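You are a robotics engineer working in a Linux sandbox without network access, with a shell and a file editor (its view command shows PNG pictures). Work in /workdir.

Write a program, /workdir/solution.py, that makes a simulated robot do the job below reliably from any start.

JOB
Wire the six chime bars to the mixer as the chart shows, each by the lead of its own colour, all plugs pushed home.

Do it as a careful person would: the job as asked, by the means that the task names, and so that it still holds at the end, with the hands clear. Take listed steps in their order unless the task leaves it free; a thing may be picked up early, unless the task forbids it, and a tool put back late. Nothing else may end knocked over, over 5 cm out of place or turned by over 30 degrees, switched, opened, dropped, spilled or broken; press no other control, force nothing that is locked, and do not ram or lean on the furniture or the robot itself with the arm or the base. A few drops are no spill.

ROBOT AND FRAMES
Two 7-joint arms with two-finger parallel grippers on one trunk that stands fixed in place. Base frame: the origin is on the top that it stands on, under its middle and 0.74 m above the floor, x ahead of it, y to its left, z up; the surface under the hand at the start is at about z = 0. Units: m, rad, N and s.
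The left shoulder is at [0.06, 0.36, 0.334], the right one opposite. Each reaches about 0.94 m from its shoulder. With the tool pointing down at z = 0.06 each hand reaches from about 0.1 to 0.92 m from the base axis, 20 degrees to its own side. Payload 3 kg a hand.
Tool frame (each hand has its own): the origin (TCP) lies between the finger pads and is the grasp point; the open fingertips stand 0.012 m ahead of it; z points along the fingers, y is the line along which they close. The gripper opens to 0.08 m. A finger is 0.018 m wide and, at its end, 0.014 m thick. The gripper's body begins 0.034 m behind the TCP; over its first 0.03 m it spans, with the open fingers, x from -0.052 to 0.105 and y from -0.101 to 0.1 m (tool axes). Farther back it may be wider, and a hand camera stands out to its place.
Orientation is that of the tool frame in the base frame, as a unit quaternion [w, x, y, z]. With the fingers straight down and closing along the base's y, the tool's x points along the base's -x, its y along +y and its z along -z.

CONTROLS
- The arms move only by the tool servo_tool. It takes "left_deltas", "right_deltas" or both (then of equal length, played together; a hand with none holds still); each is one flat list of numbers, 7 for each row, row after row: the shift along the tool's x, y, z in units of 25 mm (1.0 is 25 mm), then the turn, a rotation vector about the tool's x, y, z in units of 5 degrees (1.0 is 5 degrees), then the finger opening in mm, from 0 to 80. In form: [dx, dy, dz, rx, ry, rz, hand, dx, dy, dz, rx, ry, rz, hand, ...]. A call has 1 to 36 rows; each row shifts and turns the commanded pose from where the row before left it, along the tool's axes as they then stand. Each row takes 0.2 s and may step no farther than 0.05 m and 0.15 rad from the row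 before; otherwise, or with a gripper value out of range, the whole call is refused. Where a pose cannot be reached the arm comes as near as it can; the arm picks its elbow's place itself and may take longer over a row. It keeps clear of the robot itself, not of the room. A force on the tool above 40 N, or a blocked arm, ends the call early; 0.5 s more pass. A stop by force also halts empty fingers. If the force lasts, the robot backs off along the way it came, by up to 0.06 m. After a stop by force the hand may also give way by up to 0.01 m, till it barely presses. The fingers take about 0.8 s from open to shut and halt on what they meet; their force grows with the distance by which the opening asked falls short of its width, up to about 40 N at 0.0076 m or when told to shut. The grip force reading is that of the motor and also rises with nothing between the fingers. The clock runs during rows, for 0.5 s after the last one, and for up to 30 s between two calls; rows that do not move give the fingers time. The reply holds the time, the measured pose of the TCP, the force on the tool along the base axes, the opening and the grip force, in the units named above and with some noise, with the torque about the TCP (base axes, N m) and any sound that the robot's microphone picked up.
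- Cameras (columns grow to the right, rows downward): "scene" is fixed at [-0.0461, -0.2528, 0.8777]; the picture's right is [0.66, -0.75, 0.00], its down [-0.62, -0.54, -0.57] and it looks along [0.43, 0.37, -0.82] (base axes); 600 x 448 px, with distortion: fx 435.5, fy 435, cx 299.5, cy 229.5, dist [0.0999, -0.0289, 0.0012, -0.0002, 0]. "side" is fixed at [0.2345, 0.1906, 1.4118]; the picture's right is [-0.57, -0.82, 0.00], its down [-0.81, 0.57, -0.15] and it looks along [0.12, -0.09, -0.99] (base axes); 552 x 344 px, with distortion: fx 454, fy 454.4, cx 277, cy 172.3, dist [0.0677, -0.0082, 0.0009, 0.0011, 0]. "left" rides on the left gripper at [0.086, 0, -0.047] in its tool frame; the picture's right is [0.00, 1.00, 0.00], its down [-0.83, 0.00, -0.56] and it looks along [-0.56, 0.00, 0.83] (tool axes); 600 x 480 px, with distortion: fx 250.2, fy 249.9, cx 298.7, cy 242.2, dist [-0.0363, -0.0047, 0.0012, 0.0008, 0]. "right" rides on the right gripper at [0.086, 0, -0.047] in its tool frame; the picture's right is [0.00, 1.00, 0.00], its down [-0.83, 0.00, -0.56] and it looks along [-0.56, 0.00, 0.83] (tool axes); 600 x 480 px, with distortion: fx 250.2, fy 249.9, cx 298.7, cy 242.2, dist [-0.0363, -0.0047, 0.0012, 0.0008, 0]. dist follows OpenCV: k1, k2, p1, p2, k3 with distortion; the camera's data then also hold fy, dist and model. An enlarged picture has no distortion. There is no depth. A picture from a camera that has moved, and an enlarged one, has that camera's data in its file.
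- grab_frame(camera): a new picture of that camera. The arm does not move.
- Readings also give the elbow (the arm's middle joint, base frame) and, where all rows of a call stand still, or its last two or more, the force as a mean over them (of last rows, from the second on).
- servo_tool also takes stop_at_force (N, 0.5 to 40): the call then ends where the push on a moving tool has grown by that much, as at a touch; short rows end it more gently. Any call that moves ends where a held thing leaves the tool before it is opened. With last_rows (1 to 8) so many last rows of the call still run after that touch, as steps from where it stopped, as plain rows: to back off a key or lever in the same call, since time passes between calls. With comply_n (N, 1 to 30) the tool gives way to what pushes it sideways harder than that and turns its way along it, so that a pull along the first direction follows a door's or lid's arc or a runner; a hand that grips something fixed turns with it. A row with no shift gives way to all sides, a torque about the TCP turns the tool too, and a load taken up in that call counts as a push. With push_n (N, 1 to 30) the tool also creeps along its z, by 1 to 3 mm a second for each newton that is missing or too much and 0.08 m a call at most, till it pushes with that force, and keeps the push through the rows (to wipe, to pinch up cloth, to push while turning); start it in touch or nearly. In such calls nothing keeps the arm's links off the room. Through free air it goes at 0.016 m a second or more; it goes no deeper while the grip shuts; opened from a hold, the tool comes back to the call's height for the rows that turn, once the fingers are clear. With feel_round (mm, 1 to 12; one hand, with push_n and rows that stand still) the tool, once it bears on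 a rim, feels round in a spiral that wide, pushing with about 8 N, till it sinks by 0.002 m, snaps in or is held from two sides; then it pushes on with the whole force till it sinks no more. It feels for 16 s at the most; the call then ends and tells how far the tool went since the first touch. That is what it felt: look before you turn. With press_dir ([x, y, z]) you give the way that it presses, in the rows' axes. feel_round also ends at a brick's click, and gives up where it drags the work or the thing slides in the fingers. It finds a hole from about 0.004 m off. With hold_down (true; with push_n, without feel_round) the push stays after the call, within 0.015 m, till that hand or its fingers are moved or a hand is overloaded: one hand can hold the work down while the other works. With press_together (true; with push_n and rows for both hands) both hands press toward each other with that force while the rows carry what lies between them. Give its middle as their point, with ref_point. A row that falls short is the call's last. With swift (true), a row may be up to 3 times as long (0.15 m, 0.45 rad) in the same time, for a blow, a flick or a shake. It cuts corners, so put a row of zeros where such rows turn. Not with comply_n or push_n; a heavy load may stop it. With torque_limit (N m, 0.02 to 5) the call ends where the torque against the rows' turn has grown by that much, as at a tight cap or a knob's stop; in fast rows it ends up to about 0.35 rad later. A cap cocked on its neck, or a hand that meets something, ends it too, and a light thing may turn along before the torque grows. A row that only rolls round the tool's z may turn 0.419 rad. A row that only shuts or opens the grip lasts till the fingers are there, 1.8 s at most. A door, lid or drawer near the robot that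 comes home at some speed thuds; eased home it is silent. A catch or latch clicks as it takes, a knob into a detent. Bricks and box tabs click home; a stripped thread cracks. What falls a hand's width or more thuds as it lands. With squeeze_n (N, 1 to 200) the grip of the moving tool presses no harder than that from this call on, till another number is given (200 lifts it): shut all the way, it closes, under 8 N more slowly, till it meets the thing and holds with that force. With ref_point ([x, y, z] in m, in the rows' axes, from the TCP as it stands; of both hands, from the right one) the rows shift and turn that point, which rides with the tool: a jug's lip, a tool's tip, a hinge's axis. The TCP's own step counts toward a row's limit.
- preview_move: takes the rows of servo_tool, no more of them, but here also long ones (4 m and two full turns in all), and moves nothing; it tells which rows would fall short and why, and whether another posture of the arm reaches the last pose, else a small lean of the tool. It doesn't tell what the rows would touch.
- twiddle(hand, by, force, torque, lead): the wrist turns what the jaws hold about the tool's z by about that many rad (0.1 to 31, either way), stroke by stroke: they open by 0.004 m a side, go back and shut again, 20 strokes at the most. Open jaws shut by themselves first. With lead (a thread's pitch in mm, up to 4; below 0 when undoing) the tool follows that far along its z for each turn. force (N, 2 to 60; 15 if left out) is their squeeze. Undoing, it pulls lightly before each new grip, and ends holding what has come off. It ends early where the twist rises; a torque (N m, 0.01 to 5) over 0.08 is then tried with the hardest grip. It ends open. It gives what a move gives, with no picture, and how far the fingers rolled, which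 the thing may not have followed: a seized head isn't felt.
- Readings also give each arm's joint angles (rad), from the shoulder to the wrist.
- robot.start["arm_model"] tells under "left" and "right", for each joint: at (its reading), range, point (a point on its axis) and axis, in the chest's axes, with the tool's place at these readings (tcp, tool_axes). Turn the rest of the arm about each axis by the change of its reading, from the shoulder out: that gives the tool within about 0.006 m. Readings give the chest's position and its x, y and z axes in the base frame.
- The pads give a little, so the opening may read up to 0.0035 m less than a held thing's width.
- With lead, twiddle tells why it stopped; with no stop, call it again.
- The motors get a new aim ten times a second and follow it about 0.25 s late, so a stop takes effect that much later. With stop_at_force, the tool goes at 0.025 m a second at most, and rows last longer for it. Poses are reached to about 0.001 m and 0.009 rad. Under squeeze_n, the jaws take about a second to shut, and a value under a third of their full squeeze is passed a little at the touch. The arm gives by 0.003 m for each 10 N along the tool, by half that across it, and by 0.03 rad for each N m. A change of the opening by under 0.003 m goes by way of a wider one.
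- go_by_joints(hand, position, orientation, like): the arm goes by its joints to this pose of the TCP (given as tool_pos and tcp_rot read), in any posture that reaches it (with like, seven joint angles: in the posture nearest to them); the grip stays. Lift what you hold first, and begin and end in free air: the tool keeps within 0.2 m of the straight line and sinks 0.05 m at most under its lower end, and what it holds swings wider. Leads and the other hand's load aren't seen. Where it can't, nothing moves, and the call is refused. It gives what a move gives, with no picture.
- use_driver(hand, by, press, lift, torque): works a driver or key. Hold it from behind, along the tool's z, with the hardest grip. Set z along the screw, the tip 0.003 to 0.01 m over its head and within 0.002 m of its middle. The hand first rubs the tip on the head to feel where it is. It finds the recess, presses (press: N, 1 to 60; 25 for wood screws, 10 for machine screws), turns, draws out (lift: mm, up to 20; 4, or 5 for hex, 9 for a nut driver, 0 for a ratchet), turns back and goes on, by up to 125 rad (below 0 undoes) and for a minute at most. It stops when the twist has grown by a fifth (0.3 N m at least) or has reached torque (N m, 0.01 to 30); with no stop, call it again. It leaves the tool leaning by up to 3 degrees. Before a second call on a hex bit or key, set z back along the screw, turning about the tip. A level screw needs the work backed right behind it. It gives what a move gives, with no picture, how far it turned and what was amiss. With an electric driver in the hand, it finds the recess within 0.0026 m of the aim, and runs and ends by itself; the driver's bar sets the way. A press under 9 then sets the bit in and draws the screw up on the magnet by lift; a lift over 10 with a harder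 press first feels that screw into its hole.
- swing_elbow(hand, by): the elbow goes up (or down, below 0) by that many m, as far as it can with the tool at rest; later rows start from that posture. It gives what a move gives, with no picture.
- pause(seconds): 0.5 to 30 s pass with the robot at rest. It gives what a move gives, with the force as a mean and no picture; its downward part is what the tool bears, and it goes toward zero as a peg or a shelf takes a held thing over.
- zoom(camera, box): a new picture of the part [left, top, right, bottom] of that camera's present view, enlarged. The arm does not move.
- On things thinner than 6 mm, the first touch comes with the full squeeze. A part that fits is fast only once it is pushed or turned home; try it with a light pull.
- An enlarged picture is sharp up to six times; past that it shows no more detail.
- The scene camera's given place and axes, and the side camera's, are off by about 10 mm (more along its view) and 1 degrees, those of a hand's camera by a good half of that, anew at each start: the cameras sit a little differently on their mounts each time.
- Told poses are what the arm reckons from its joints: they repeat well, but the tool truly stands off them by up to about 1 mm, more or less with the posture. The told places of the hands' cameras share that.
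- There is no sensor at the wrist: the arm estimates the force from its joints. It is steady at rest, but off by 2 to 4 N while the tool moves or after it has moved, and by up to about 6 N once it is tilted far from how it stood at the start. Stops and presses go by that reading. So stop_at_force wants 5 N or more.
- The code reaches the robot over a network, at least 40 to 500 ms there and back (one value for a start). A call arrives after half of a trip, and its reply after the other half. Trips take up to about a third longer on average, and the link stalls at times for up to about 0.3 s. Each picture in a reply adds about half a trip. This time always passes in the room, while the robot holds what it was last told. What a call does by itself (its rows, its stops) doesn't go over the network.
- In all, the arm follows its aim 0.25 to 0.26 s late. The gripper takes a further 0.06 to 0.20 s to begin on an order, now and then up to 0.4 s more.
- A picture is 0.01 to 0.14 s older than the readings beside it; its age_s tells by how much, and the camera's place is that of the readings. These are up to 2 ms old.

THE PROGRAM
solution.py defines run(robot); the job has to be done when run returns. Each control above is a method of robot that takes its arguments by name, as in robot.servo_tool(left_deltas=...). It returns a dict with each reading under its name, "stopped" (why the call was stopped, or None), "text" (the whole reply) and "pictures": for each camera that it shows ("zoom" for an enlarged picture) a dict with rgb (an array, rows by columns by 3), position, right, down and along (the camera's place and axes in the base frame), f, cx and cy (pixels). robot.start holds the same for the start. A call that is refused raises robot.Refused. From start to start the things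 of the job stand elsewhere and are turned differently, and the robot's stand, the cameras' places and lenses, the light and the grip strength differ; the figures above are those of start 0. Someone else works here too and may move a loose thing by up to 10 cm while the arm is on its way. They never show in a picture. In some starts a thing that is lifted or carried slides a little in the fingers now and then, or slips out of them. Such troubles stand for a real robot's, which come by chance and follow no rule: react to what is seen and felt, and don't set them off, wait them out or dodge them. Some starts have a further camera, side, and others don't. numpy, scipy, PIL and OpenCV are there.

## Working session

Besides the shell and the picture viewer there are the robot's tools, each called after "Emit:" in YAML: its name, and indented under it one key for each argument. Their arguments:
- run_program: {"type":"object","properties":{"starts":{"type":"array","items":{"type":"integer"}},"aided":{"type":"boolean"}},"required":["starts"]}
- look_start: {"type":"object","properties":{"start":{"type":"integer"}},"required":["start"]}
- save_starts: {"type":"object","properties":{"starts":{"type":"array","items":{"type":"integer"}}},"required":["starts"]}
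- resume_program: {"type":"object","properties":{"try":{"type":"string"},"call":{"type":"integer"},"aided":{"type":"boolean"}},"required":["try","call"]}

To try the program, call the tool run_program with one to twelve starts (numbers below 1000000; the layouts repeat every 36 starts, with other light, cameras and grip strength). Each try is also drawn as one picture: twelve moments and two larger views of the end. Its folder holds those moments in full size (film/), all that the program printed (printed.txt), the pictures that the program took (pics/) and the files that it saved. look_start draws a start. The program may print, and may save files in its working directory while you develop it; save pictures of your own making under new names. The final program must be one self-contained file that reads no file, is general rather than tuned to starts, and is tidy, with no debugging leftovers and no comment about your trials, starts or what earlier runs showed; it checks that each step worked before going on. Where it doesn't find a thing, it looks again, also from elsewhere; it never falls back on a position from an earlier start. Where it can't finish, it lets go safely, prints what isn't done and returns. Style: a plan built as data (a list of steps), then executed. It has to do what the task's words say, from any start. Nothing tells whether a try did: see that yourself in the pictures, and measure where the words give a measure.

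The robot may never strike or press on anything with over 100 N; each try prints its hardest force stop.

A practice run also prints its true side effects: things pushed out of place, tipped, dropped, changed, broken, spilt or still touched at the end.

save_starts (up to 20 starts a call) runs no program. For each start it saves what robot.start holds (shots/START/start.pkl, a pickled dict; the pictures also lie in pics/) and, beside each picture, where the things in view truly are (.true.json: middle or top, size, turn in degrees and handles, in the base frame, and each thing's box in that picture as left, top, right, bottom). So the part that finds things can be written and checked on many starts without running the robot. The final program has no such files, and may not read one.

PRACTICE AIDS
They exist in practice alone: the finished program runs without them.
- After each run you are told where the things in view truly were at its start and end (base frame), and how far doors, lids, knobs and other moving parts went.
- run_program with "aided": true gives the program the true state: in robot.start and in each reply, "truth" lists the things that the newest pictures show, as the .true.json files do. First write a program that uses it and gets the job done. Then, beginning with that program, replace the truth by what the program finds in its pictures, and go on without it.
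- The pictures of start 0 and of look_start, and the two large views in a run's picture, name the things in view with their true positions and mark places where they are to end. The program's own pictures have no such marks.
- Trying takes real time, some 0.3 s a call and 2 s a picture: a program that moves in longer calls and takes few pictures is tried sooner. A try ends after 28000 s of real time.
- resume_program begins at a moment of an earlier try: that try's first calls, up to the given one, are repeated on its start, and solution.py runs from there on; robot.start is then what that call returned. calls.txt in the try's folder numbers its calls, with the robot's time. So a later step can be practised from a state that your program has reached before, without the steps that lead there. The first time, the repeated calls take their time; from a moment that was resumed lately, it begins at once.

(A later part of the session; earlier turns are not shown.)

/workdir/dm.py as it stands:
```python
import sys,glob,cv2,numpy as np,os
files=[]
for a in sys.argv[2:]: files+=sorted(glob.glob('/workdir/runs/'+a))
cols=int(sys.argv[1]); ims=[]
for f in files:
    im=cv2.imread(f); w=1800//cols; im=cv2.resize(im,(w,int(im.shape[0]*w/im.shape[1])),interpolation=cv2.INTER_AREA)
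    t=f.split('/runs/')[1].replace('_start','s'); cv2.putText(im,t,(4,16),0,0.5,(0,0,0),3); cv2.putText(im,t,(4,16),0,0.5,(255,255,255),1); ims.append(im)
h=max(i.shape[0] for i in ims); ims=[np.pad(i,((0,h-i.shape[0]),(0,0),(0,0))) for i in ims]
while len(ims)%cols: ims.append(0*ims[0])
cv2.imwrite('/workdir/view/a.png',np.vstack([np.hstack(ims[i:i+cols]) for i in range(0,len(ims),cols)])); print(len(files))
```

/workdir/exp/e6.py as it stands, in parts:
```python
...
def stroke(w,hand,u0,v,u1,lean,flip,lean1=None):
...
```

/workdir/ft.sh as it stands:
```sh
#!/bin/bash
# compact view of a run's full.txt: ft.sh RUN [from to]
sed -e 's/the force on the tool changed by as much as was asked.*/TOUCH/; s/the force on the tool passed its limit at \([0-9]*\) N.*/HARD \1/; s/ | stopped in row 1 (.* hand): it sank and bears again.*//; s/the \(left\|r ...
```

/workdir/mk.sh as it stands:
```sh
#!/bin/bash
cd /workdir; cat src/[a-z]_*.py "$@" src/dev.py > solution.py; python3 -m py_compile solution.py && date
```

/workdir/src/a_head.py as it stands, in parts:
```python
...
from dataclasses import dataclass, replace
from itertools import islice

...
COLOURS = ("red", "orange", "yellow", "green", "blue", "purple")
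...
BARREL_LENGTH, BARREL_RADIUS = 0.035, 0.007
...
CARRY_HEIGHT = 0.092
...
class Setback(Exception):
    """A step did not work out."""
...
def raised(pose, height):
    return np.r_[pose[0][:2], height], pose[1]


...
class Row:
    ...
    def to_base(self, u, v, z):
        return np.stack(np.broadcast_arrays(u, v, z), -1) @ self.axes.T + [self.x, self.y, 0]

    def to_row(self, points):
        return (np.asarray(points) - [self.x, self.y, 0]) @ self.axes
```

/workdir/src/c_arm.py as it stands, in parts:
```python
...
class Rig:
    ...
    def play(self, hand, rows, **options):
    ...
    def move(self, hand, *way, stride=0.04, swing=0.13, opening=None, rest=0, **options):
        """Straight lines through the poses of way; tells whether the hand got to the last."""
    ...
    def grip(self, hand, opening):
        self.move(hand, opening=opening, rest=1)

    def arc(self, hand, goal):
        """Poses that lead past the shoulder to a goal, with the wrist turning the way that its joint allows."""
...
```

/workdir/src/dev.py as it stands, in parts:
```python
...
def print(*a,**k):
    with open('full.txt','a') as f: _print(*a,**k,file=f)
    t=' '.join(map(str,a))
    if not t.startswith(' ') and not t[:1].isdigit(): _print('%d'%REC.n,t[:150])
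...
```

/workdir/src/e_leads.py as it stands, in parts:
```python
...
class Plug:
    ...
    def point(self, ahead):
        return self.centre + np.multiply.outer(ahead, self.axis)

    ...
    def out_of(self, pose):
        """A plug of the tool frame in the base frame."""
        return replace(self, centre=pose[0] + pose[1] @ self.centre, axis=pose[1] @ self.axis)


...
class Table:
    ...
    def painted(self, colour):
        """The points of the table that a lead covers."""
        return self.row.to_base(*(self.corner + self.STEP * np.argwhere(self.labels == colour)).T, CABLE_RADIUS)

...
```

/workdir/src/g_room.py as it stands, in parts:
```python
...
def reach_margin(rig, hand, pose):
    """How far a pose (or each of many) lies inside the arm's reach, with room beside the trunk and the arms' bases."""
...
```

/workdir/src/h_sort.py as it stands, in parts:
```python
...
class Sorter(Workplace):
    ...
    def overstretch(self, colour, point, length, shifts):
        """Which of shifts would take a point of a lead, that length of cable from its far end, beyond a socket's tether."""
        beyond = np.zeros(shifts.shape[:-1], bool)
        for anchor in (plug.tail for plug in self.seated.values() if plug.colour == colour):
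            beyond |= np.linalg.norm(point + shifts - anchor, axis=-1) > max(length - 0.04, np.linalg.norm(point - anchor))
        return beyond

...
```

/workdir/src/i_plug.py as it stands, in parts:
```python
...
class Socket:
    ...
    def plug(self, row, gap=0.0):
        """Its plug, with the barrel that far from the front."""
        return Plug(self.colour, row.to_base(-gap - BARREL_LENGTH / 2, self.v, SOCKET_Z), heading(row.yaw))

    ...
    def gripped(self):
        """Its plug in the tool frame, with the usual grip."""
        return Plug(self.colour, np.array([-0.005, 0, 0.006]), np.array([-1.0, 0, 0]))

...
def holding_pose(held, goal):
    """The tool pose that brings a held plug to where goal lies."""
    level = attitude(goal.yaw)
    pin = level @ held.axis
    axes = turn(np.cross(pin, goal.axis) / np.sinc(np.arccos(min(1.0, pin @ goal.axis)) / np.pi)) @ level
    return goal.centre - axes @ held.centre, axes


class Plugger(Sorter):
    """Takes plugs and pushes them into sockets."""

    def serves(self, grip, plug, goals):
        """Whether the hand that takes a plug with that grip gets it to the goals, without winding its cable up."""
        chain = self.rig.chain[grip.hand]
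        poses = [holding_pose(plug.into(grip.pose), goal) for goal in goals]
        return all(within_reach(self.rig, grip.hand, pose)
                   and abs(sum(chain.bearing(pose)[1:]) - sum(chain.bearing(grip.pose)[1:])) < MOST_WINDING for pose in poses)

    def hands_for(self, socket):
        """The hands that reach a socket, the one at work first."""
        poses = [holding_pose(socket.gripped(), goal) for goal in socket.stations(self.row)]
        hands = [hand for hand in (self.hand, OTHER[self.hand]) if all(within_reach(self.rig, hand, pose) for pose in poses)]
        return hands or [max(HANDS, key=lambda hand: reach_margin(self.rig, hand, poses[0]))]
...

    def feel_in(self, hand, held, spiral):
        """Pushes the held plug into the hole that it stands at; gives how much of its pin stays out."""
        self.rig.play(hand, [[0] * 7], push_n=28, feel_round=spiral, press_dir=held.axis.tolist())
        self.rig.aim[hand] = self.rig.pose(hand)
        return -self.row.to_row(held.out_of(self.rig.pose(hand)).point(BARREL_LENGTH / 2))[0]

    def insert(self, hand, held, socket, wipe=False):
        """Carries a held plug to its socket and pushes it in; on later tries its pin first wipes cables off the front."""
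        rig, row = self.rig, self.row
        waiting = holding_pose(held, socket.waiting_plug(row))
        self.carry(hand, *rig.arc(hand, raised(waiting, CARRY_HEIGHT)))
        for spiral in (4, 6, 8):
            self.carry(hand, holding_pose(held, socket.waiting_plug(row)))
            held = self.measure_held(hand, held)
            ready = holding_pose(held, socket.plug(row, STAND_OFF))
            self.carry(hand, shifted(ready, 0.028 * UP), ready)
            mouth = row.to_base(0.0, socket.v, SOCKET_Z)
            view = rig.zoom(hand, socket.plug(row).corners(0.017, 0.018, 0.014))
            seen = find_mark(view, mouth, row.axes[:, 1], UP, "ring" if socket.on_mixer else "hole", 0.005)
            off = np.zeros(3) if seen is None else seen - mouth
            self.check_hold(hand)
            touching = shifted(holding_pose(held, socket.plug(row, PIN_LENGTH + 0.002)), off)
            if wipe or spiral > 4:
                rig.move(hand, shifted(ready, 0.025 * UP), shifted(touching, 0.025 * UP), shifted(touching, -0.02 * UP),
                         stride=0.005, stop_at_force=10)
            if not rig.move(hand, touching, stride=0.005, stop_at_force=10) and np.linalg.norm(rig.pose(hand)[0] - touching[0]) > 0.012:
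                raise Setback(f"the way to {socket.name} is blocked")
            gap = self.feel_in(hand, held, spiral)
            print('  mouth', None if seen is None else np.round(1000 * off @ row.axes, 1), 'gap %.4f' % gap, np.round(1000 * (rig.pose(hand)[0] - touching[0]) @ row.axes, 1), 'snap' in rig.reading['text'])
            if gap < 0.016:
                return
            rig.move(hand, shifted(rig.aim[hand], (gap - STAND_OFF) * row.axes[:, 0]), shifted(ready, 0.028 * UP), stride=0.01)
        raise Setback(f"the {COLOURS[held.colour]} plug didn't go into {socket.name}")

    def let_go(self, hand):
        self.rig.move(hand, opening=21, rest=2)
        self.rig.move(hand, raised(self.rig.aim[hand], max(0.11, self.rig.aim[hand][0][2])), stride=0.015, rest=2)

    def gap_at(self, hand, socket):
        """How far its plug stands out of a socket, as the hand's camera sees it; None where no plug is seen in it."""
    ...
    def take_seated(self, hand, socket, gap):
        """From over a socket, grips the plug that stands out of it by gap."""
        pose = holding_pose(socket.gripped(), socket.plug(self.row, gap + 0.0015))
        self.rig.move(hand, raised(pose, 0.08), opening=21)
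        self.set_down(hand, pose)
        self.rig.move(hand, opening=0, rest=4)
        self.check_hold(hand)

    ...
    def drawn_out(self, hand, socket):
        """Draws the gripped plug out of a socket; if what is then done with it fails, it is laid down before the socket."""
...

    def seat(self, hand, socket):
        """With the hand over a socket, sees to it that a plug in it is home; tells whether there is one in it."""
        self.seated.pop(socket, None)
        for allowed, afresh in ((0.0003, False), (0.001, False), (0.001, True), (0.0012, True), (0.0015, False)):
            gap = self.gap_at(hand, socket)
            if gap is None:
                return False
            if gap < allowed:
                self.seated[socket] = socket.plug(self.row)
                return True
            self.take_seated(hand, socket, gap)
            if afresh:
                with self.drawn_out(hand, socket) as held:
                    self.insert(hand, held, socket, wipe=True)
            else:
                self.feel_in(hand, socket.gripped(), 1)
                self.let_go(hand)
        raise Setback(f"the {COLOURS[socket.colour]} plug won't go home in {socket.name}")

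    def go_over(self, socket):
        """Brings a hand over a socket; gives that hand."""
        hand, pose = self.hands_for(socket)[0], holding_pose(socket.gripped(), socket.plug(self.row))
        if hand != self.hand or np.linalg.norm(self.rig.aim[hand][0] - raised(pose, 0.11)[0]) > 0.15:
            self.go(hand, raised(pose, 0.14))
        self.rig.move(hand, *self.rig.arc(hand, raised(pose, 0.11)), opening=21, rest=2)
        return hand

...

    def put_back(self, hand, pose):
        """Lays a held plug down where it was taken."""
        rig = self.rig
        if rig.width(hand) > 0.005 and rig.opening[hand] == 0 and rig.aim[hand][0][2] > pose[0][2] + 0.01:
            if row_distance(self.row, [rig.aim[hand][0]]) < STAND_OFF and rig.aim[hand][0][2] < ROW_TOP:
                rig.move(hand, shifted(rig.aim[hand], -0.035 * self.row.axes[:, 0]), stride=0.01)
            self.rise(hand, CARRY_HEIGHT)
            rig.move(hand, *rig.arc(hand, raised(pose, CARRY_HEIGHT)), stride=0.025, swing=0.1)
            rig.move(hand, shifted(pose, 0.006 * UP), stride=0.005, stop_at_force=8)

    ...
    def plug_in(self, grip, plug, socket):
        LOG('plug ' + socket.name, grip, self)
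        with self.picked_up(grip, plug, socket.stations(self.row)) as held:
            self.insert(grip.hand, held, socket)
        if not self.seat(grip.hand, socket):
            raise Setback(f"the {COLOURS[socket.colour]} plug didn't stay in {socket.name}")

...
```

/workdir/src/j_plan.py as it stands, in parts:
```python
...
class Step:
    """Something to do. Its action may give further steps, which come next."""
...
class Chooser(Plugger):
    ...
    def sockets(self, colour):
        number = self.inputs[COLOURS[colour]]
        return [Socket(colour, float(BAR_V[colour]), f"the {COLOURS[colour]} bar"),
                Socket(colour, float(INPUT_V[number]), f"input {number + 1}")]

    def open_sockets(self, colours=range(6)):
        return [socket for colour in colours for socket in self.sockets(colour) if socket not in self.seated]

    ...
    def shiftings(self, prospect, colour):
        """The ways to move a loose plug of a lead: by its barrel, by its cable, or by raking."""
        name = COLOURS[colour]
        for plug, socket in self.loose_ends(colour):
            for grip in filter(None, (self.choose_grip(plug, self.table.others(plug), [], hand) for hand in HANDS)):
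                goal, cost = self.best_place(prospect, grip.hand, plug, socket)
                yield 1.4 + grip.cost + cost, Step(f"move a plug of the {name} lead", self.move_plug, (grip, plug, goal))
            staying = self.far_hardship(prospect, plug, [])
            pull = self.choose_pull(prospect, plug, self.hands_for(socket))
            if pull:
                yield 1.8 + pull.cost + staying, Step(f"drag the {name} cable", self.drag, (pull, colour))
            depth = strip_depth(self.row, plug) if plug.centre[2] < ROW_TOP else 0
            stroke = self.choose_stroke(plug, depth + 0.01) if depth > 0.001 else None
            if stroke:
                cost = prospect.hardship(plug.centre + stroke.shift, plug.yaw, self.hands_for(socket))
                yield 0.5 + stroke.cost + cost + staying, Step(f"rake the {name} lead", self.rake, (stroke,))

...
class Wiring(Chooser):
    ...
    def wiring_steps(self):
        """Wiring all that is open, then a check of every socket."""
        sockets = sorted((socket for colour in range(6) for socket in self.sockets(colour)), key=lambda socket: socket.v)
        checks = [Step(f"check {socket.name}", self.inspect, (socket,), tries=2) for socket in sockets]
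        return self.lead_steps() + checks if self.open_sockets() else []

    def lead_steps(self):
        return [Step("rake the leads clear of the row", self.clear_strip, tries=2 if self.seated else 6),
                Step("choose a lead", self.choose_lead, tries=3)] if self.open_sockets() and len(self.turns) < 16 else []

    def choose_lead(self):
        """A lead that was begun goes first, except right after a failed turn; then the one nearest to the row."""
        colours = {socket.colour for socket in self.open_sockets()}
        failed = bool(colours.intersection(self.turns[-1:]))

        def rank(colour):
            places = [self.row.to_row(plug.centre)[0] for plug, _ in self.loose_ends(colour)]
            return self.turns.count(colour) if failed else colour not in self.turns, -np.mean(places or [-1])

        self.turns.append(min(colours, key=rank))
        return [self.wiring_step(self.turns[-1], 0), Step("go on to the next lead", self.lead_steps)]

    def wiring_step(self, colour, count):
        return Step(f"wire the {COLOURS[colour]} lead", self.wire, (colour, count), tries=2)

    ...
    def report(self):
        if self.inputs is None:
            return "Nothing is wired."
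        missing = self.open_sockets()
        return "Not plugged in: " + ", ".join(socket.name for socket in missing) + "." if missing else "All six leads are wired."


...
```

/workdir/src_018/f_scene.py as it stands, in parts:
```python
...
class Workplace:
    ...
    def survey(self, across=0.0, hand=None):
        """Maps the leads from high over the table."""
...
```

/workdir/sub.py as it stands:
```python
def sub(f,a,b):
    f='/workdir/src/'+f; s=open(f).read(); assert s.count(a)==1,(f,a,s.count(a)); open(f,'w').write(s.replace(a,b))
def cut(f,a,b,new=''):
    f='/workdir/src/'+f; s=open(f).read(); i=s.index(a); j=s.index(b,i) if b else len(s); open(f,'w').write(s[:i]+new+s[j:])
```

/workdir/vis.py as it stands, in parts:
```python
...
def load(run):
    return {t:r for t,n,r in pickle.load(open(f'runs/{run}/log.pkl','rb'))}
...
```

```bash
cd /workdir; ./ft.sh 024_start120 | grep -v '^   was' | cut -c1-210 | head -120
```

```text
16 t=1387 rake left at [ -41 -185    6] pitch -0.60 cost 3.8 [-12   0]
  # 21 1399.4 row 2 : TOUCH
28 t=1407 rake left at [ -38 -185    7] pitch -0.68 cost 6.5 [-15   0]
rake the leads clear of the row: the left hand didn't get down to the table
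  45 seated yellow [442.6 279.   34.9] [1.    0.007 0.01 ] score 0.39
  seated [ 1.3 -0.6 -0.1]
  moves ['draw the plug out of the yellow bar 9.2']
46 t=1436 unplug the yellow bar left at [-23 180  98] pitch -0.00 cost 0.0 [-75 267]
  # 51 1444.9 heard: pop
  moves ['plug into the yellow bar 4.2', 'move a plug of the yellow lead 6.0', 'drag the yellow cable 6.6', 'rake the yellow lead 9.0']
61 t=1471 plug the yellow bar left at [-96 436   2] pitch -0.00 cost 0.0 [0 0]
  66 close yellow [363.7 536.4   6.9] [ 0.643  0.766 -0.015] score 0.90
  grip [0.3605 0.5326 0.0141] 0.024 0.0 short 0.0006
  74 held yellow [-4.9 -0.1  8.1] [-1.     0.006 -0.   ] score 0.82
  # 78 1517.1 went [0.0146, 0.0003, 0.0008]
  mouth [-0.   0.2  0.4] gap 0.0023 [29.8  0.1  1.2] False
  81 seated yellow [440.1 279.9  35. ] [ 1.    -0.002  0.009] score 0.44
  seated [-1.2  0.3 -0. ]
  # 86 1544.7 went [0.0003, 0.0003, 0.0002]
  89 seated yellow [440.2 280.   35. ] [ 1.    -0.001  0.009] score 0.44
  seated [-1.1  0.3 -0. ]
  # 94 1572.2 went [0.0002, 0.0, 0.0001]
  97 seated yellow [440.3 279.4  35. ] [ 1.    -0.001  0.008] score 0.48
  seated [-1.1 -0.2 -0. ]
  106 held yellow [-2.6  0.1  8.3] [-1.     0.     0.004] score 0.73
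  # 111 1609.1 went [0.0276, -0.0001, -0.0003] | heard: snap
  mouth [-0.   0.2  0.3] gap -0.0025 [34.6 -0.3  0.2] True
  114 seated yellow [443.9 279.7  35. ] [1.    0.001 0.008] score 0.48
  seated [ 2.6  0.1 -0. ]
  122 seated yellow [444.1 279.4  35. ] [1.    0.004 0.008] score 0.41
  seated [ 2.7 -0.2  0. ]
  moves ['rake the yellow lead 8.3', 'draw the plug out of the yellow bar 8.3']
123 t=1624 unplug the yellow bar left at [-23 180  98] pitch -0.00 cost 0.0 [-53 302]
  # 128 1633.1 heard: pop
  moves ['plug into the yellow bar 3.3', 'plug into input 1 0.5']
138 t=1662 plug input 1 left at [-70 149   2] pitch -0.00 cost 0.0 [0 0]
  143 close yellow [392.7 247.2   8. ] [ 0.959 -0.281 -0.029] score 0.75
  grip [0.3879 0.2486 0.0151] 0.024 0.0 short 0.0002
  151 held yellow [-5.2 -0.   8.2] [-1.    -0.001  0.019] score 0.69
  # 155 1694.6 went [0.0183, -0.0002, 0.0007] | heard: snap
  mouth [-0.   0.4  0.3] gap -0.0002 [32.5 -0.5  1.1] True
  158 seated yellow [443.3 187.   35.2] [ 1.    -0.     0.003] score 0.79
  seated [ 1.8 -0.1  0.2]
  166 seated yellow [443.1 187.   35.2] [1.    0.    0.003] score 0.79
  seated [ 1.6 -0.1  0.2]
  moves ['plug into the yellow bar 0.0']
166 t=1708 plug the yellow bar left at [-80 437   2] pitch -0.00 cost 0.0 [0 0]
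  172 close yellow [383.9 536.8   6.2] [ 0.995  0.095 -0.004] score 0.85
  grip [0.3789 0.5363 0.014 ] 0.024 0.0 short 0.0002
  180 held yellow [-4.1  0.   7.6] [-1.     0.002  0.001] score 0.76
  # 184 1752.9 went [0.0143, 0.0, 0.0008]
  mouth [-0.   0.2  0.4] gap 0.0025 [29.7 -0.3  1. ] False
  187 seated yellow [440.  279.4  35. ] [ 1.    -0.001  0.006] score 0.41
  seated [-1.4 -0.2  0. ]
  # 192 1780.0 went [0.0004, 0.0002, 0.0]
  195 seated yellow [440.  279.7  35. ] [1.    0.    0.005] score 0.41
  seated [-1.3  0.1  0. ]
  # 200 1801.5 went [-0.0001, -0.0007, -0.0004]
  203 seated yellow [439.6 279.3  34.9] [ 1.     0.01  -0.002] score 0.46
  seated [-1.8 -0.3 -0.1]
  212 held yellow [-4.3  0.1  5.7] [-1.     0.001 -0.012] score 0.73
  # 217 1837.9 went [0.0231, 0.0002, 0.0001]
  mouth [-0.   0.2  0.3] gap 0.0017 [30.3 -0.1  0.3] False
  220 seated yellow [440.2 279.6  35. ] [1.    0.002 0.006] score 0.38
  seated [-1.2 -0.1  0. ]
  224 seated purple [ 443.  -220.1   35. ] [ 1.    -0.001  0.008] score 0.44
  seated [0.7 0.3 0. ]
  226 seated blue [ 442.7 -150.1   35. ] [ 1.    -0.006  0.009] score 0.44
  seated [0.5 0.2 0. ]
  228 seated green [442.7 -79.9  35. ] [ 1.    -0.004  0.009] score 0.46
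  seated [ 0.6  0.4 -0. ]
  230 seated green [443.2  12.4  34.9] [ 1.    -0.005 -0.005] score 0.92
  seated [ 1.3  0.3 -0.1]
  232 seated purple [443.2  47.2  35. ] [1.    0.002 0.   ] score 0.95
  seated [ 1.4  0.1 -0. ]
  234 seated orange [443.3  82.4  35.1] [ 1.    -0.003  0.002] score 0.79
  seated [1.5 0.3 0.1]
  236 seated blue [443.6 117.4  35. ] [ 1.    -0.005 -0.003] score 0.82
  seated [ 1.9  0.3 -0. ]
  238 seated red [443.  152.2  35.1] [1.    0.002 0.01 ] score 0.84
  seated [1.4 0.1 0.1]
  240 seated yellow [442.8 187.   35.2] [1.    0.001 0.003] score 0.79
  seated [ 1.3 -0.1  0.2]
  242 seated yellow [440.4 279.4  35.1] [1.    0.002 0.005] score 0.38
  seated [-1.  -0.3  0.1]
  # 247 1887.7 went [0.0003, 0.0002, 0.0001]
  250 seated yellow [440.2 279.2  35. ] [1.    0.008 0.006] score 0.38
  seated [-1.1 -0.5  0. ]
  # 255 1915.3 went [0.0003, 0.0, 0.0001]
  258 seated yellow [440.3 279.6  35. ] [1.    0.003 0.006] score 0.39
  seated [-1.  0.  0.]
  267 held yellow [0.6 0.1 5.9] [-1.     0.005  0.025] score 0.73
  # 272 1964.7 went [0.0001, 0.0005, -0.0011]
  mouth [-0.   0.2  0.5] gap 0.0284 [ 3.5  1.1 -0.9] False
  275 held yellow [0.8 0.2 4.8] [-0.974  0.001 -0.228] score 0.71
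  # 278 1979.1 row 14 : TOUCH
  # 280 1986.1 went [0.0243, -0.0004, 0.0032]
  mouth None gap 0.0041 [28.4  0.2  1.7] False
  283 seated yellow [439.8 279.4  34.9] [ 1.    -0.003 -0.001] score 0.54
  seated [-1.6 -0.2 -0.1]
  292 held yellow [-4.7  0.1  5.5] [-1.     0.     0.004] score 0.73
  # 297 2024.6 went [0.015, 0.0002, 0.0008]
  mouth [0.  0.4 0.4] gap 0.0015 [30.6  0.2  0.4] False
  300 seated yellow [440.2 279.9  35.1] [ 1.    -0.003  0.007] score 0.39
  seated [-1.2  0.3  0.1]
  302 seated orange [443.6 349.5  34.9] [1.    0.001 0.008] score 0.41
  seated [ 2.4 -0.1 -0.1]
  304 seated red [443.3 419.   35. ] [1.    0.006 0.009] score 0.44
  seated [ 2.2 -0.7 -0. ]
All six leads are wired.
real time 808, in calls 792
```

```bash
cd /workdir; cat > exp/st1.py <<'E'
import re,glob,numpy as np
for run in sorted(glob.glob('runs/018_*')+glob.glob('runs/013_*')):
    L=open(run+'/full.txt').read().split('\n'); first=[]; fin=[]; nosnap=[]; state=None
    for l in L:
        m=re.match(r'  mouth .* gap (\S+) .* (True|False)',l)
        if m: state=(float(m[1])*1000,m[2]=='True')
        m=re.match(r'  seated \[\s*(\S+)',l)
        if m:
            if state: (first if state[1] else nosnap).append((round(state[0],1),float(m[1]))); state=None
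            fin.append(float(m[1]))
    f=np.array(first)
    print(run[5:],'snap n',len(f),'felt',f[:,0].min(),f[:,0].max(),'seen',f[:,1].min(),f[:,1].max(),'| nosnap',nosnap,'| final',min(fin[-12:]),max(fin[-12:]))
E
python3 exp/st1.py; ls runs/024_start120/dbg{114,300,302}*jpg; python3 dm.py 3 024_start120/dbg114_seated.jpg 024_start120/dbg300_seated.jpg 024_start120/dbg302_seated.jpg
```

```text
013_start37 snap n 12 felt -2.6 -0.4 seen 0.8 2.2 | nosnap [] | final 0.4 2.0
013_start38 snap n 12 felt -11.6 -2.6 seen 0.4 1.4 | nosnap [] | final 0.4 1.2
013_start42 snap n 12 felt -13.5 -6.9 seen -1.3 1.8 | nosnap [] | final -1.6 -0.5
013_start43 snap n 12 felt -5.5 -0.7 seen 0.6 4.3 | nosnap [] | final 0.7 4.1
013_start47 snap n 12 felt -2.8 -0.3 seen 0.6 2.2 | nosnap [] | final 0.9 2.4
013_start49 snap n 12 felt -14.9 -10.2 seen 0.7 1.7 | nosnap [] | final 0.8 2.0
013_start51 snap n 12 felt -1.5 0.3 seen 0.2 1.4 | nosnap [] | final 0.6 1.1
013_start56 snap n 12 felt -4.4 -0.0 seen -0.8 3.3 | nosnap [] | final -0.5 3.7
013_start58 snap n 12 felt -2.5 0.0 seen 0.9 1.8 | nosnap [] | final 1.2 2.3
013_start66 snap n 12 felt -3.7 -1.4 seen 0.4 2.2 | nosnap [] | final 0.5 2.0
013_start69 snap n 12 felt -12.1 -4.9 seen 0.8 1.8 | nosnap [] | final 0.6 1.7
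013_start80 snap n 12 felt -2.7 -0.6 seen 1.0 2.8 | nosnap [] | final 0.7 2.5
018_start108 snap n 11 felt -6.4 -2.2 seen 0.8 1.9 | nosnap [(1.5, -3.0)] | final -1.8 1.8
018_start111 snap n 13 felt -8.6 -3.7 seen 1.2 2.9 | nosnap [] | final 1.3 2.4
018_start112 snap n 12 felt -12.6 -3.9 seen 1.6 3.0 | nosnap [] | final 1.4 2.1
018_start113 snap n 12 felt -2.1 -0.9 seen 0.7 1.8 | nosnap [] | final 0.5 1.6
018_start118 snap n 11 felt -3.1 -0.5 seen 0.2 3.2 | nosnap [(4.7, -4.7)] | final 0.2 3.2
018_start120 snap n 11 felt -3.5 -0.3 seen 0.7 3.1 | nosnap [] | final 0.4 2.7
018_start122 snap n 10 felt -14.1 -7.7 seen -0.6 4.3 | nosnap [(7.1, -9.0), (4.0, -5.4)] | final -0.4 3.5
018_start125 snap n 12 felt -17.1 -2.6 seen 0.3 2.1 | nosnap [] | final 0.6 1.8
018_start129 snap n 12 felt -2.6 -0.3 seen 0.6 1.6 | nosnap [] | final 0.2 1.6
018_start131 snap n 12 felt -2.5 -0.6 seen 1.0 2.6 | nosnap [] | final 1.1 2.2
018_start133 snap n 12 felt -2.4 2.9 seen 1.0 2.2 | nosnap [] | final 1.3 2.1
018_start134 snap n 11 felt -12.4 -8.2 seen 0.8 1.5 | nosnap [(-0.3, -0.6)] | final 0.5 1.3
runs/024_start120/dbg114_seated.jpg
runs/024_start120/dbg300_seated.jpg
runs/024_start120/dbg302_seated.jpg
3
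```

View /workdir/view/a.png

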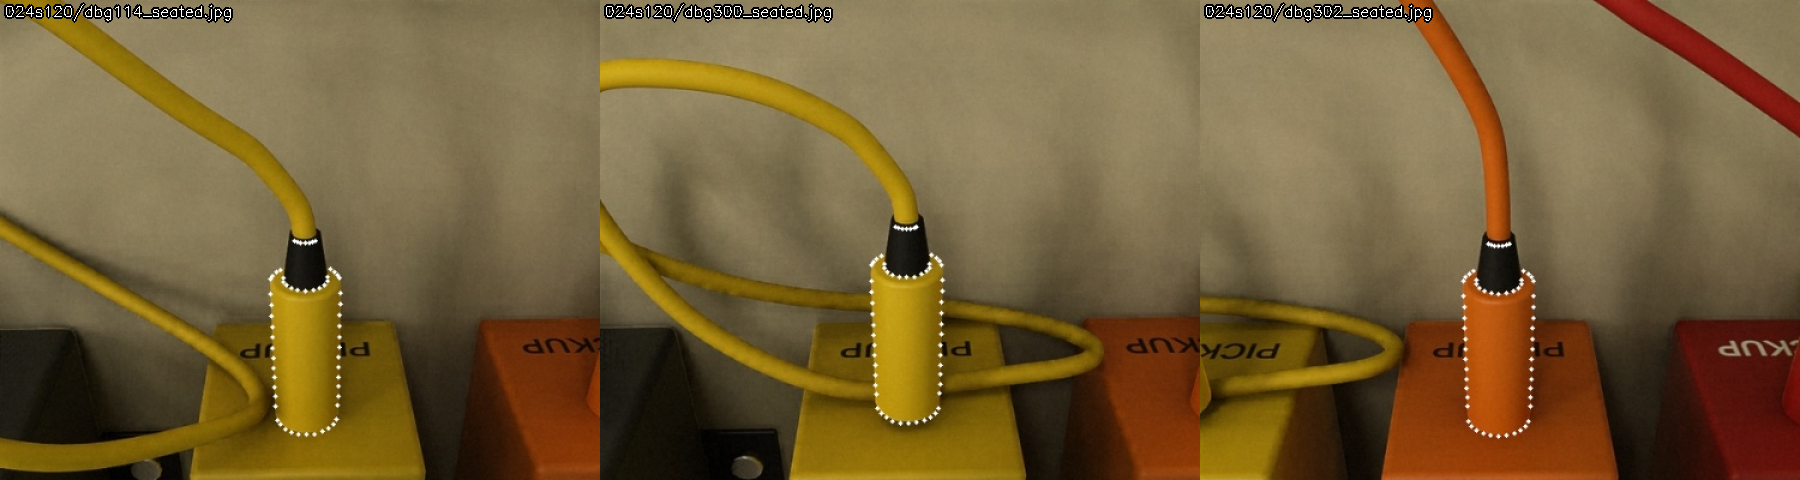

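```bash
cd /workdir; python3 - <<'E'
import pickle,glob,re,collections,numpy as np
C=collections.Counter()
for run in sorted(glob.glob('runs/018_*')+glob.glob('runs/013_*')+['runs/024_start120']):
    st,log=pickle.load(open(run+'/log.pkl','rb'))
    for n,(name,k,r,t) in enumerate(log):
        if isinstance(r,dict) and 'heard' in r.get('text',''):
            h=re.search(r'heard.*',r['text'])[0]; C[(h,name,'feel' if 'feel_round' in k else '',str(r.get('heard')))]+=1
            if 'pop' in h: print(run,n+1)
print(C)
# change of the seen depth between seating and the last check
d=[]
for run in sorted(glob.glob('runs/018_*')+glob.glob('runs/013_*')):
    L=open(run+'/full.txt').read().split('\n'); ref={}; snap=False; last={}
    for a,b in zip(L,L[1:]):
        if 'heard: snap' in a or (a.startswith('  mouth') and a.endswith('True')): snap=True
        m=re.match(r'  \d+ seated (\w+) \[\s*(\S+)\s+(\S+)',a); m2=re.match(r'  seated \[\s*(\S+)',b)
        if m and m2:
            key=[k for k in ref if k[0]==m[1] and np.hypot(k[1]-float(m[2]),k[2]-float(m[3]))<20]
            if snap: ref[key[0] if key else (m[1],float(m[2]),float(m[3]))]=float(m2[1]); snap=False
            elif key: d.append((round(ref[key[0]]-float(m2[1]),1),run[5:]))
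d.sort(); print(len(d),d[:3],d[-16:])
E
./ft.sh 018_start134 | grep -A8 'gap -0.0003 .*False' | cut -c1-150
```

```text
runs/018_start111 478
runs/024_start120 51
runs/024_start120 128
Counter({('heard: snap', 'servo_tool', 'feel', 'snap'): 289, ('heard: pop', 'servo_tool', '', 'pop'): 3})
382 [(-0.9, '013_start58'), (-0.9, '018_start108'), (-0.8, '013_start58')] [(0.9, '018_start108'), (0.9, '018_start120'), (0.9, '018_start134'), (1.0, '018_start111'), (1.0, '018_start111'), (1.0, '018_start113'), (1.0, '018_start113'), (1.0, '018_start113'), (1.2, '013_start42'), (1.2, '018_start108'), (1.2, '018_start112'), (1.3, '018_start113'), (1.5, '018_start111'), (1.5, '018_start111'), (1.5, '018_start111'), (8.3, '018_start134')]
  mouth [ 0.   0.3 -0.1] gap -0.0003 [32.2 -0.1 -0.6] False
  # 327 523.1 head pan, tilt: [-0.038, 1.094]
  # 328 525.1 head pan, tilt: [-0.038, 1.094]
  329 seated red [441.3 -47.1  35.2] [1.    0.002 0.02 ] score 0.77
  seated [-0.6  0.2  0.2]
  # 330 526.0 head pan, tilt: [-0.038, 1.094]
  # 331 527.0 head pan, tilt: [-0.038, 1.094]
  # 332 529.1 head pan, tilt: [-0.038, 1.094]
  # 333 530.7 head pan, tilt: [-0.038, 1.094]
```

```bash
cd /workdir; ./ft.sh 018_start134 | grep -v 'head pan, tilt: [^|]*$' | grep -B3 -A7 'seated \[-[3-9]' | cut -c1-170; ./ft.sh 018_start134 329 340 | grep -v 'head pan, tilt: [^|]*$' | cut -c1-170
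```

```text
  271 seated blue [442.8 -82.3  35. ] [ 1.   -0.    0.01] score 0.80
  seated [0.9 0.1 0. ]
  279 seated red [433.5 220.3  35. ] [ 1. -0.  0.] score 0.08
  seated [-8.6  0.2  0. ]
  281 seated red [436.8 220.3  35. ] [1.    0.    0.001] score 0.10
  seated [-5.3  0.2  0. ]
  283 seated red [436.8 219.9  35. ] [ 1.    -0.002  0.   ] score 0.10
  seated [-5.3 -0.2  0. ]
283 t=444 plug the red bar right red [-177  223    7] at [-176  218    2] pitch -0.00 cost 0.5 [0 0]
  289 close red [281.6 123.4   3.2] [-0.218  0.974  0.066] score 0.89
  grip [0.2818 0.1224 0.0139] 0.024 0.57 short 0.0003
  297 held red [-0.2  0.4  9.3] [-1.     0.003 -0.025] score 0.64
   was [-1.  -0.   7.2] scores 0.64 0.73 width 0.0129
  # 301 477.7 went [0.0242, 0.0, -0.0006] | head pan, tilt: [-0.038, 1.094] | heard: snap
  mouth [ 0.   0.4 -0.1] gap -0.0082 [40.3 -0.2 -0.7] True
--
  742 seated green [ 442.3 -187.5   34.9] [1.    0.    0.006] score 0.92
  seated [ 0.4 -0.1 -0.1]
  744 seated purple [ 434.4 -151.5   34.9] [ 1.    -0.012  0.004] score 0.92
  seated [-7.4  0.8 -0.1]
  752 seated purple [ 442.7 -152.2   35. ] [ 1.    -0.001  0.004] score 0.97
  seated [ 0.9  0.2 -0. ]
  754 seated orange [ 442.7 -117.4   35. ] [1.    0.002 0.004] score 0.89
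  seated [ 0.8 -0.   0. ]
  756 seated blue [442.7 -82.2  35.2] [1.    0.002 0.007] score 0.84
  seated [0.8 0.1 0.2]
  758 seated red [442.8 -47.1  35. ] [ 1.    -0.001  0.006] score 0.89
  329 seated red [441.3 -47.1  35.2] [1.    0.002 0.02 ] score 0.77
  seated [-0.6  0.2  0.2]
  # 334 534.7 went [0.0144, -0.0001, -0.0008] | head pan, tilt: [-0.038, 1.094] | heard: snap
  337 seated red [442.9 -47.1  34.9] [ 1.    -0.002  0.007] score 0.93
  seated [ 1.   0.3 -0.1]
```

```bash
cd /workdir; ./ft.sh 018_start134 490 752 | grep -v 'head pan, tilt: [^|]*$' | grep -v '^   was\|TOUCH' | sed 's/| head pan[^|]*//' | grep -A12 'plug input 5\|744 seated' | cut -c1-150 | head -50; python3 - <<'E'
import pickle
st,log=pickle.load(open('/workdir/runs/018_start134/log.pkl','rb'))
print(log[749][2]['text'][-500:]); print([ (i+1,l[2].get('heard')) for i,l in enumerate(log) if isinstance(l[2],dict) and l[2].get('heard')])
E
```

```text
490 t=784 plug input 5 right purple [-226  262    7] at [-225  257    2] pitch -0.00 cost 0.0 [0 0]
  496 close purple [233.6 161.    5.2] [-0.109  0.994  0.008] score 0.78
  grip [0.2342 0.1561 0.014 ] 0.024 0.0 short 0.0003
  504 held purple [-5.4  0.5  7.5] [-1.     0.006 -0.002] score 0.82
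  # 508 828.6 went [0.0287, 0.0002, -0.002] | heard: snap
  mouth [-0.   0.5 -0. ] gap -0.0118 [44.1 -0.3 -1.9] True
  511 seated purple [ 442.8 -152.1   34.9] [ 1.    -0.003  0.004] score 0.90
  seated [ 0.9  0.3 -0.1]
516 t=836 drag left purple [-227  -66   13] at [-227  -66    1] pitch -0.00 cost 5.2 [16 37]
  pinch 0.0030 0.0049
534 t=862 drag left purple [-170   -7   13] at [-170   -7    1] pitch -0.00 cost 2.9 [-36 -17]
  pinch 0.0036 0.0015
551 t=885 drag left purple [-155  -17   13] at [-155  -17    1] pitch -0.00 cost 3.2 [-49  -8]
--
  744 seated purple [ 434.4 -151.5   34.9] [ 1.    -0.012  0.004] score 0.92
  seated [-7.4  0.8 -0.1]
  752 seated purple [ 442.7 -152.2   35. ] [ 1.    -0.001  0.004] score 0.97
  seated [ 0.9  0.2 -0. ]
p_rot: [0.0, 0.002, 1.0, 0.0]
right_wrist_force: [-0.1, 1.3, -1.9]
right_mean force: [-0.4, 1.26, -1.68]
right_torque: [-0.06, 0.02, 0.01]
right_grip_width: 0.0129
right_finger_force: 20.8
right_joint angles: [0.332, 0.325, 0.136, 2.618, -0.211, 0.206, 0.67]
right_elbow: [0.2248, -0.2909, 0.6069]
right joints allow a turn about the tool's z of: [2.443, -5.061]
chest position: [-0.0001, -0.0001, 0.334]
chest axes: [[1.0, 0.0, 0.0], [0.0, 1.0, 0.0], [0.0, 0.0, 1.0]]
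head pan, tilt: [-0.038, 1.094]
[(170, 'snap'), (196, 'snap'), (221, 'snap'), (268, 'snap'), (301, 'snap'), (334, 'snap'), (389, 'snap'), (484, 'snap'), (510, 'snap'), (706, 'snap'), (732, 'snap'), (813, 'snap')]
```

```bash
cd /workdir; python3 - <<'E'
from sub import *
f='i_plug.py'
sub(f,'''    """Takes plugs and pushes them into sockets."""
''','''    """Takes plugs and pushes them into sockets."""

    def __init__(self, robot):
        super().__init__(robot)
        self.home_gaps = {}
''')
cut(f,'    def feel_in(self','    def insert(self','''    def feel_in(self, hand, held, spiral):
        """Pushes the held plug into the hole that it stands at; tells whether it was heard to snap home."""
        self.rig.play(hand, [[0] * 7], push_n=28, feel_round=spiral, press_dir=held.axis.tolist())
        self.rig.aim[hand] = self.rig.pose(hand)
        return "snap" in str(self.rig.reading.get("heard"))

''')
sub(f,'''        """Carries a held plug to its socket and pushes it in; on later tries its pin first wipes cables off the front."""''','''        """Carries a held plug to its socket and pushes it in; tells whether it snapped home.

        On later tries its pin first wipes down the front, for a cable that hangs there."""''')
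sub(f,'''            gap = self.feel_in(hand, held, spiral)
''','''            snapped = self.feel_in(hand, held, spiral)
            gap = -row.to_row(held.out_of(rig.pose(hand)).point(BARREL_LENGTH / 2))[0]
''')
sub(f,'''            if gap < 0.016:
                return
''','''            if gap < 0.016:
                return snapped
''')
cut(f,'    def seat(self','    def go_over','''    def take_up_slack(self, hand, held, socket):
        """Carries a held plug far out from the row, so that its cable comes to lie out there and not along the front."""
        tail = socket.plug(self.row).tail
        for gap, aside in product(np.arange(0.3, 0.09, -0.04), (0, -0.08, 0.08, -0.16, 0.16)):
            goal = replace(socket, v=socket.v + aside).plug(self.row, gap)
            pose = raised(holding_pose(held, goal), CARRY_HEIGHT)
            if reach_margin(self.rig, hand, pose) > 0.01 and not self.overstretch(socket.colour, tail, 0.35, goal.tail - tail):
                self.rig.move(hand, *self.rig.arc(hand, pose), stride=0.02, stop_at_force=8)
                return

    def push_again(self, hand, socket, gap, afresh):
        """Pushes a plug on in its socket, or draws it out and puts it in afresh; tells whether it snapped home."""
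        self.take_seated(hand, socket, gap)
        if afresh:
            with self.drawn_out(hand, socket) as held:
                self.take_up_slack(hand, held, socket)
                return self.insert(hand, held, socket, wipe=True)
        snapped = self.feel_in(hand, socket.gripped(), 1)
        self.let_go(hand)
        return snapped

    def seat(self, hand, socket, snapped=False):
        """With the hand over a socket, sees to it that a plug in it is home; tells whether there is one in it.

        Home is where the plug is seen right after it has snapped in."""
        self.seated.pop(socket, None)
        for count in range(4):
            gap = self.gap_at(hand, socket)
            if gap is None:
                return False
            if snapped:
                self.home_gaps[socket] = min(gap, 0.0015)
            if gap < self.home_gaps.get(socket, -0.005) + (0.002 if count else 0.001):
                self.seated[socket] = socket.plug(self.row)
                return True
            if count < 3:
                snapped = self.push_again(hand, socket, gap, afresh=count > 0)
        raise Setback(f"the {COLOURS[socket.colour]} plug won't go home in {socket.name}")

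''')
sub(f,'''    def put_back(self''','''    def replug(self, socket):
        hand = self.go_over(socket)
        self.seat(hand, socket, self.push_again(hand, socket, 0.0, afresh=True))

    def put_back(self''')
sub(f,'''            self.insert(grip.hand, held, socket)
        if not self.seat(grip.hand, socket):''','''            snapped = self.insert(grip.hand, held, socket)
        if not self.seat(grip.hand, socket, snapped):''')
sub('a_head.py','from itertools import islice','from itertools import islice, product')
f='h_sort.py'
sub(f,'''                    if stroke:
''','''                    if stroke and (stroke.cost < 3 or not self.seated):
''')
f='j_plan.py'
sub(f,'''        self.turns.append(min(colours, key=rank))
        return [self.wiring_step(self.turns[-1], 0), Step("go on to the next lead", self.lead_steps)]
''','''        colour = min(colours, key=rank)
        steps = list(self.clearing_steps(colour)) if colour in self.turns else []
        self.turns.append(colour)
        return steps + [self.wiring_step(colour, 0), Step("go on to the next lead", self.lead_steps)]

    def clearing_steps(self, colour):
        """Wired leads that hang before an open socket of this one are laid afresh, from their nearer ends."""
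        for socket, wired in product(self.open_sockets([colour]), self.table.wired()):
            if np.sum(np.linalg.norm(self.table.painted(wired) - self.row.to_base(-0.005, socket.v, 0), axis=1) < 0.028) > 40:
                nearer = min(self.sockets(wired), key=lambda end: abs(end.v - socket.v))
                yield Step(f"draw the {COLOURS[wired]} cable away from {socket.name}", self.replug, (nearer,))
''')
E
./py mkres.py "024_start120:187:r,o,y1,g,b,p:[Step('wire',job.wiring_steps)]"; tail -n +185 runs/024_start120/calls.txt | head -5; wc -l runs/024_start120/calls.txt
```

```text
[299.6]
185 295.5 s servo_tool
186 297.9 s servo_tool
187 299.6 s servo_tool
188 300.5 s servo_tool
189 304.1 s servo_tool
1100 runs/024_start120/calls.txt
```

```bash
cd /workdir; python3 - <<'E'
from sub import *
f='i_plug.py'
sub(f,'self.home_gaps = {}','self.home_gaps, self.stuck = {}, set()')
cut(f,'''        self.seated.pop(socket, None)
        for count in range(4):''','    def go_over','''        for count in range(4):
            gap = self.gap_at(hand, socket)
            self.stuck.discard(socket)
            if gap is None:
                self.seated.pop(socket, None)
                return False
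            self.seated[socket] = socket.plug(self.row)
            if snapped:
                self.home_gaps[socket] = min(gap, 0.0015)
            if gap < self.home_gaps.get(socket, -0.005) + (0.002 if count else 0.001):
                return True
            self.stuck.add(socket)
            if count < 3:
                snapped = self.push_again(hand, socket, gap, afresh=count > 0)
        raise Setback(f"the {COLOURS[socket.colour]} plug won't go home in {socket.name}")

''')
f='j_plan.py'
cut(f,'''        colour = min(colours, key=rank)''','    def wiring_step(self','''        self.turns.append(min(colours, key=rank))
        return [self.wiring_step(self.turns[-1], 0), Step("go on to the next lead", self.lead_steps)]

    def clearing_steps(self):
        """Where a plug won't go home, the wired leads that hang before its socket are laid afresh from their nearer ends."""
        steps = []
        for socket, wired in product(self.stuck, self.survey().wired() if self.stuck else ()):
            if np.sum(np.linalg.norm(self.table.painted(wired) - self.row.to_base(-0.005, socket.v, 0), axis=1) < 0.028) > 40:
                nearer = min((end for end in self.sockets(wired) if end != socket), key=lambda end: abs(end.v - socket.v))
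                steps.append(Step(f"draw the {COLOURS[wired]} cable away from {socket.name}", self.replug, (nearer,)))
        return steps

''')
cut(f,'''        checks = [Step(''','    def lead_steps','''        steps = self.lead_steps() + [Step("look at the plugs that won't go home", self.clearing_steps)]
        steps += [Step(f"check {socket.name}", self.inspect, (socket,)) for socket in sockets]
        return steps if self.open_sockets() or self.stuck else []

''')
sub(f,'''        missing = self.open_sockets()
        return "Not plugged in: "''','''        missing = self.stuck.union(self.open_sockets())
        return "No plug is home in: "''')
E
./py mkres.py "024_start120:981:r,o,y,g,b,p:[Step('check',job.inspect,(job.sockets(2)[0],)),Step('wire',job.wiring_steps)]"; ./mk.sh exp/res.py
```

```text
[1756.5]
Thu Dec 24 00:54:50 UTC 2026
```

Emit:
resume_program:
  try: "024_start120"
  call: 981

```text
start 120: the program ran to its end; ended at 1789 s after 19 calls; force stops 2, the hardest at 40 N; side effects: none; picture: runs/025_start120/film.png
truly, at the start (base frame, m): red pickup lead middle [0.37, 0.224, 0.004]; red jack plug middle [0.306, 0.453, 0.007], turned -162.0 degrees; red jack plug middle [0.433, -0.006, 0.007], turned 3.0 degrees; orange pickup lead middle [0.195, -0.048, 0.003]; orange jack plug middle [0.199, 0.19, 0.007], turned 2.0 degrees; orange jack plug middle [0.182, -0.285, 0.007], turned 177.0 degrees; yellow pickup lead middle [0.414, 0.08, 0.003]; yellow jack plug middle [0.438, 0.317, 0.007], turned 169.0 degrees; yellow jack plug middle [0.393, -0.157, 0.007], turned 171.0 degrees; green pickup lead middle [0.245, 0.153, 0.003]; green jack plug middle [0.285, -0.081, 0.007], turned 20.0 degrees; green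 jack plug middle [0.204, 0.388, 0.007], turned 20.0 degrees; blue pickup lead middle [0.354, 0.149, 0.004]; blue jack plug middle [0.36, -0.089, 0.007], turned 2.0 degrees; blue jack plug middle [0.348, 0.387, 0.007], turned -163.0 degrees; purple pickup lead middle [0.31, 0.029, 0.003]
truly, at the end (base frame, m): red pickup lead middle [0.379, 0.248, 0.026]; red jack plug middle [0.453, 0.42, 0.036], turned -89.0 degrees; red jack plug middle [0.453, 0.152, 0.036], turned 142.0 degrees; orange pickup lead middle [0.341, 0.213, 0.018]; orange jack plug middle [0.453, 0.35, 0.036], turned -90.0 degrees; orange jack plug middle [0.453, 0.083, 0.036], turned -90.0 degrees; yellow pickup lead middle [0.415, 0.238, 0.008]; yellow jack plug middle [0.38, 0.353, 0.007], turned -56.0 degrees; yellow jack plug middle [0.42, 0.128, 0.007], turned 64.0 degrees; green pickup lead middle [0.323, -0.041, 0.018]; green jack plug middle [0.453, -0.08, 0.036], turned -101.0 degrees; green jack plug middle [0.453, 0.013, 0.036], turned -92.0 degrees; blue pickup lead middle [0.37, -0.007, 0.014]; blue jack plug middle [0.453, -0.15, 0.036], turned 90.0 degrees; blue jack plug middle [0.453, 0.118, 0.036], turned 90.0 degrees; purple pickup lead middle [0.341, -0.09, 0.017]
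11 gains: 'right'
13 gains: 'right'
15 check: 'right'
19 All six leads are wired.
19 real time 28, in calls 27
```

```bash
cd /workdir; ./py mkres.py "018_start120:794:r,o,y0,g,b,p:[Step('wire',job.wiring_steps)]+[Step('replug',job.replug,(job.sockets(c)[k],)) for c,k in ((5,0),(3,0),(1,1),(1,0))]"; ./mk.sh exp/res.py
```

```text
[1369.2]
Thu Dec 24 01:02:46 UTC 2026
```

Emit:
resume_program:
  try: "018_start120"
  call: 794

```text
start 120: the program ran to its end; ended at 2818 s after 589 calls; force stops 0; side effects: none; picture: runs/026_start120/film.png
truly, at the start (base frame, m): red pickup lead middle [0.37, 0.224, 0.004]; red jack plug middle [0.306, 0.453, 0.007], turned -162.0 degrees; red jack plug middle [0.433, -0.006, 0.007], turned 3.0 degrees; orange pickup lead middle [0.195, -0.048, 0.003]; orange jack plug middle [0.199, 0.19, 0.007], turned 2.0 degrees; orange jack plug middle [0.182, -0.285, 0.007], turned 177.0 degrees; yellow pickup lead middle [0.414, 0.08, 0.003]; yellow jack plug middle [0.438, 0.317, 0.007], turned 169.0 degrees; yellow jack plug middle [0.393, -0.157, 0.007], turned 171.0 degrees; green pickup lead middle [0.245, 0.153, 0.003]; green jack plug middle [0.285, -0.081, 0.007], turned 20.0 degrees; green jack plug middle [0.204, 0.388, 0.007], turned 20.0 degrees; blue pickup lead middle [0.354, 0.149, 0.004]; blue jack plug middle [0.36, -0.089, 0.007], turned 2.0 degrees; blue jack plug middle [0.348, 0.387, 0.007], turned -163.0 degrees; purple pickup lead middle [0.31, 0.029, 0.003]
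truly, at the end (base frame, m): red pickup lead middle [0.385, 0.248, 0.017]; red jack plug middle [0.453, 0.42, 0.036], turned -89.0 degrees; red jack plug middle [0.453, 0.153, 0.036], turned 64.0 degrees; orange pickup lead middle [0.341, 0.213, 0.017]; orange jack plug middle [0.453, 0.35, 0.036], turned -92.0 degrees; orange jack plug middle [0.453, 0.083, 0.036], turned -90.0 degrees; yellow pickup lead middle [0.409, 0.26, 0.023]; yellow jack plug middle [0.453, 0.28, 0.036], turned -90.0 degrees; yellow jack plug middle [0.453, 0.187, 0.036], turned -92.0 degrees; green pickup lead middle [0.352, -0.082, 0.015]; green jack plug middle [0.453, -0.08, 0.036], turned -87.0 degrees; green jack plug middle [0.453, 0.013, 0.036], turned -91.0 degrees; blue pickup lead middle [0.384, 0.019, 0.019]; blue jack plug middle [0.453, -0.15, 0.036], turned 89.0 degrees; blue jack plug middle [0.453, 0.117, 0.036], turned 90.0 degrees; purple pickup lead middle [0.341, -0.091, 0.016]
55 plug into input 1: the yellow plug isn't where it was seen
589 All six leads are wired.
589 real time 2568, in calls 2547
```

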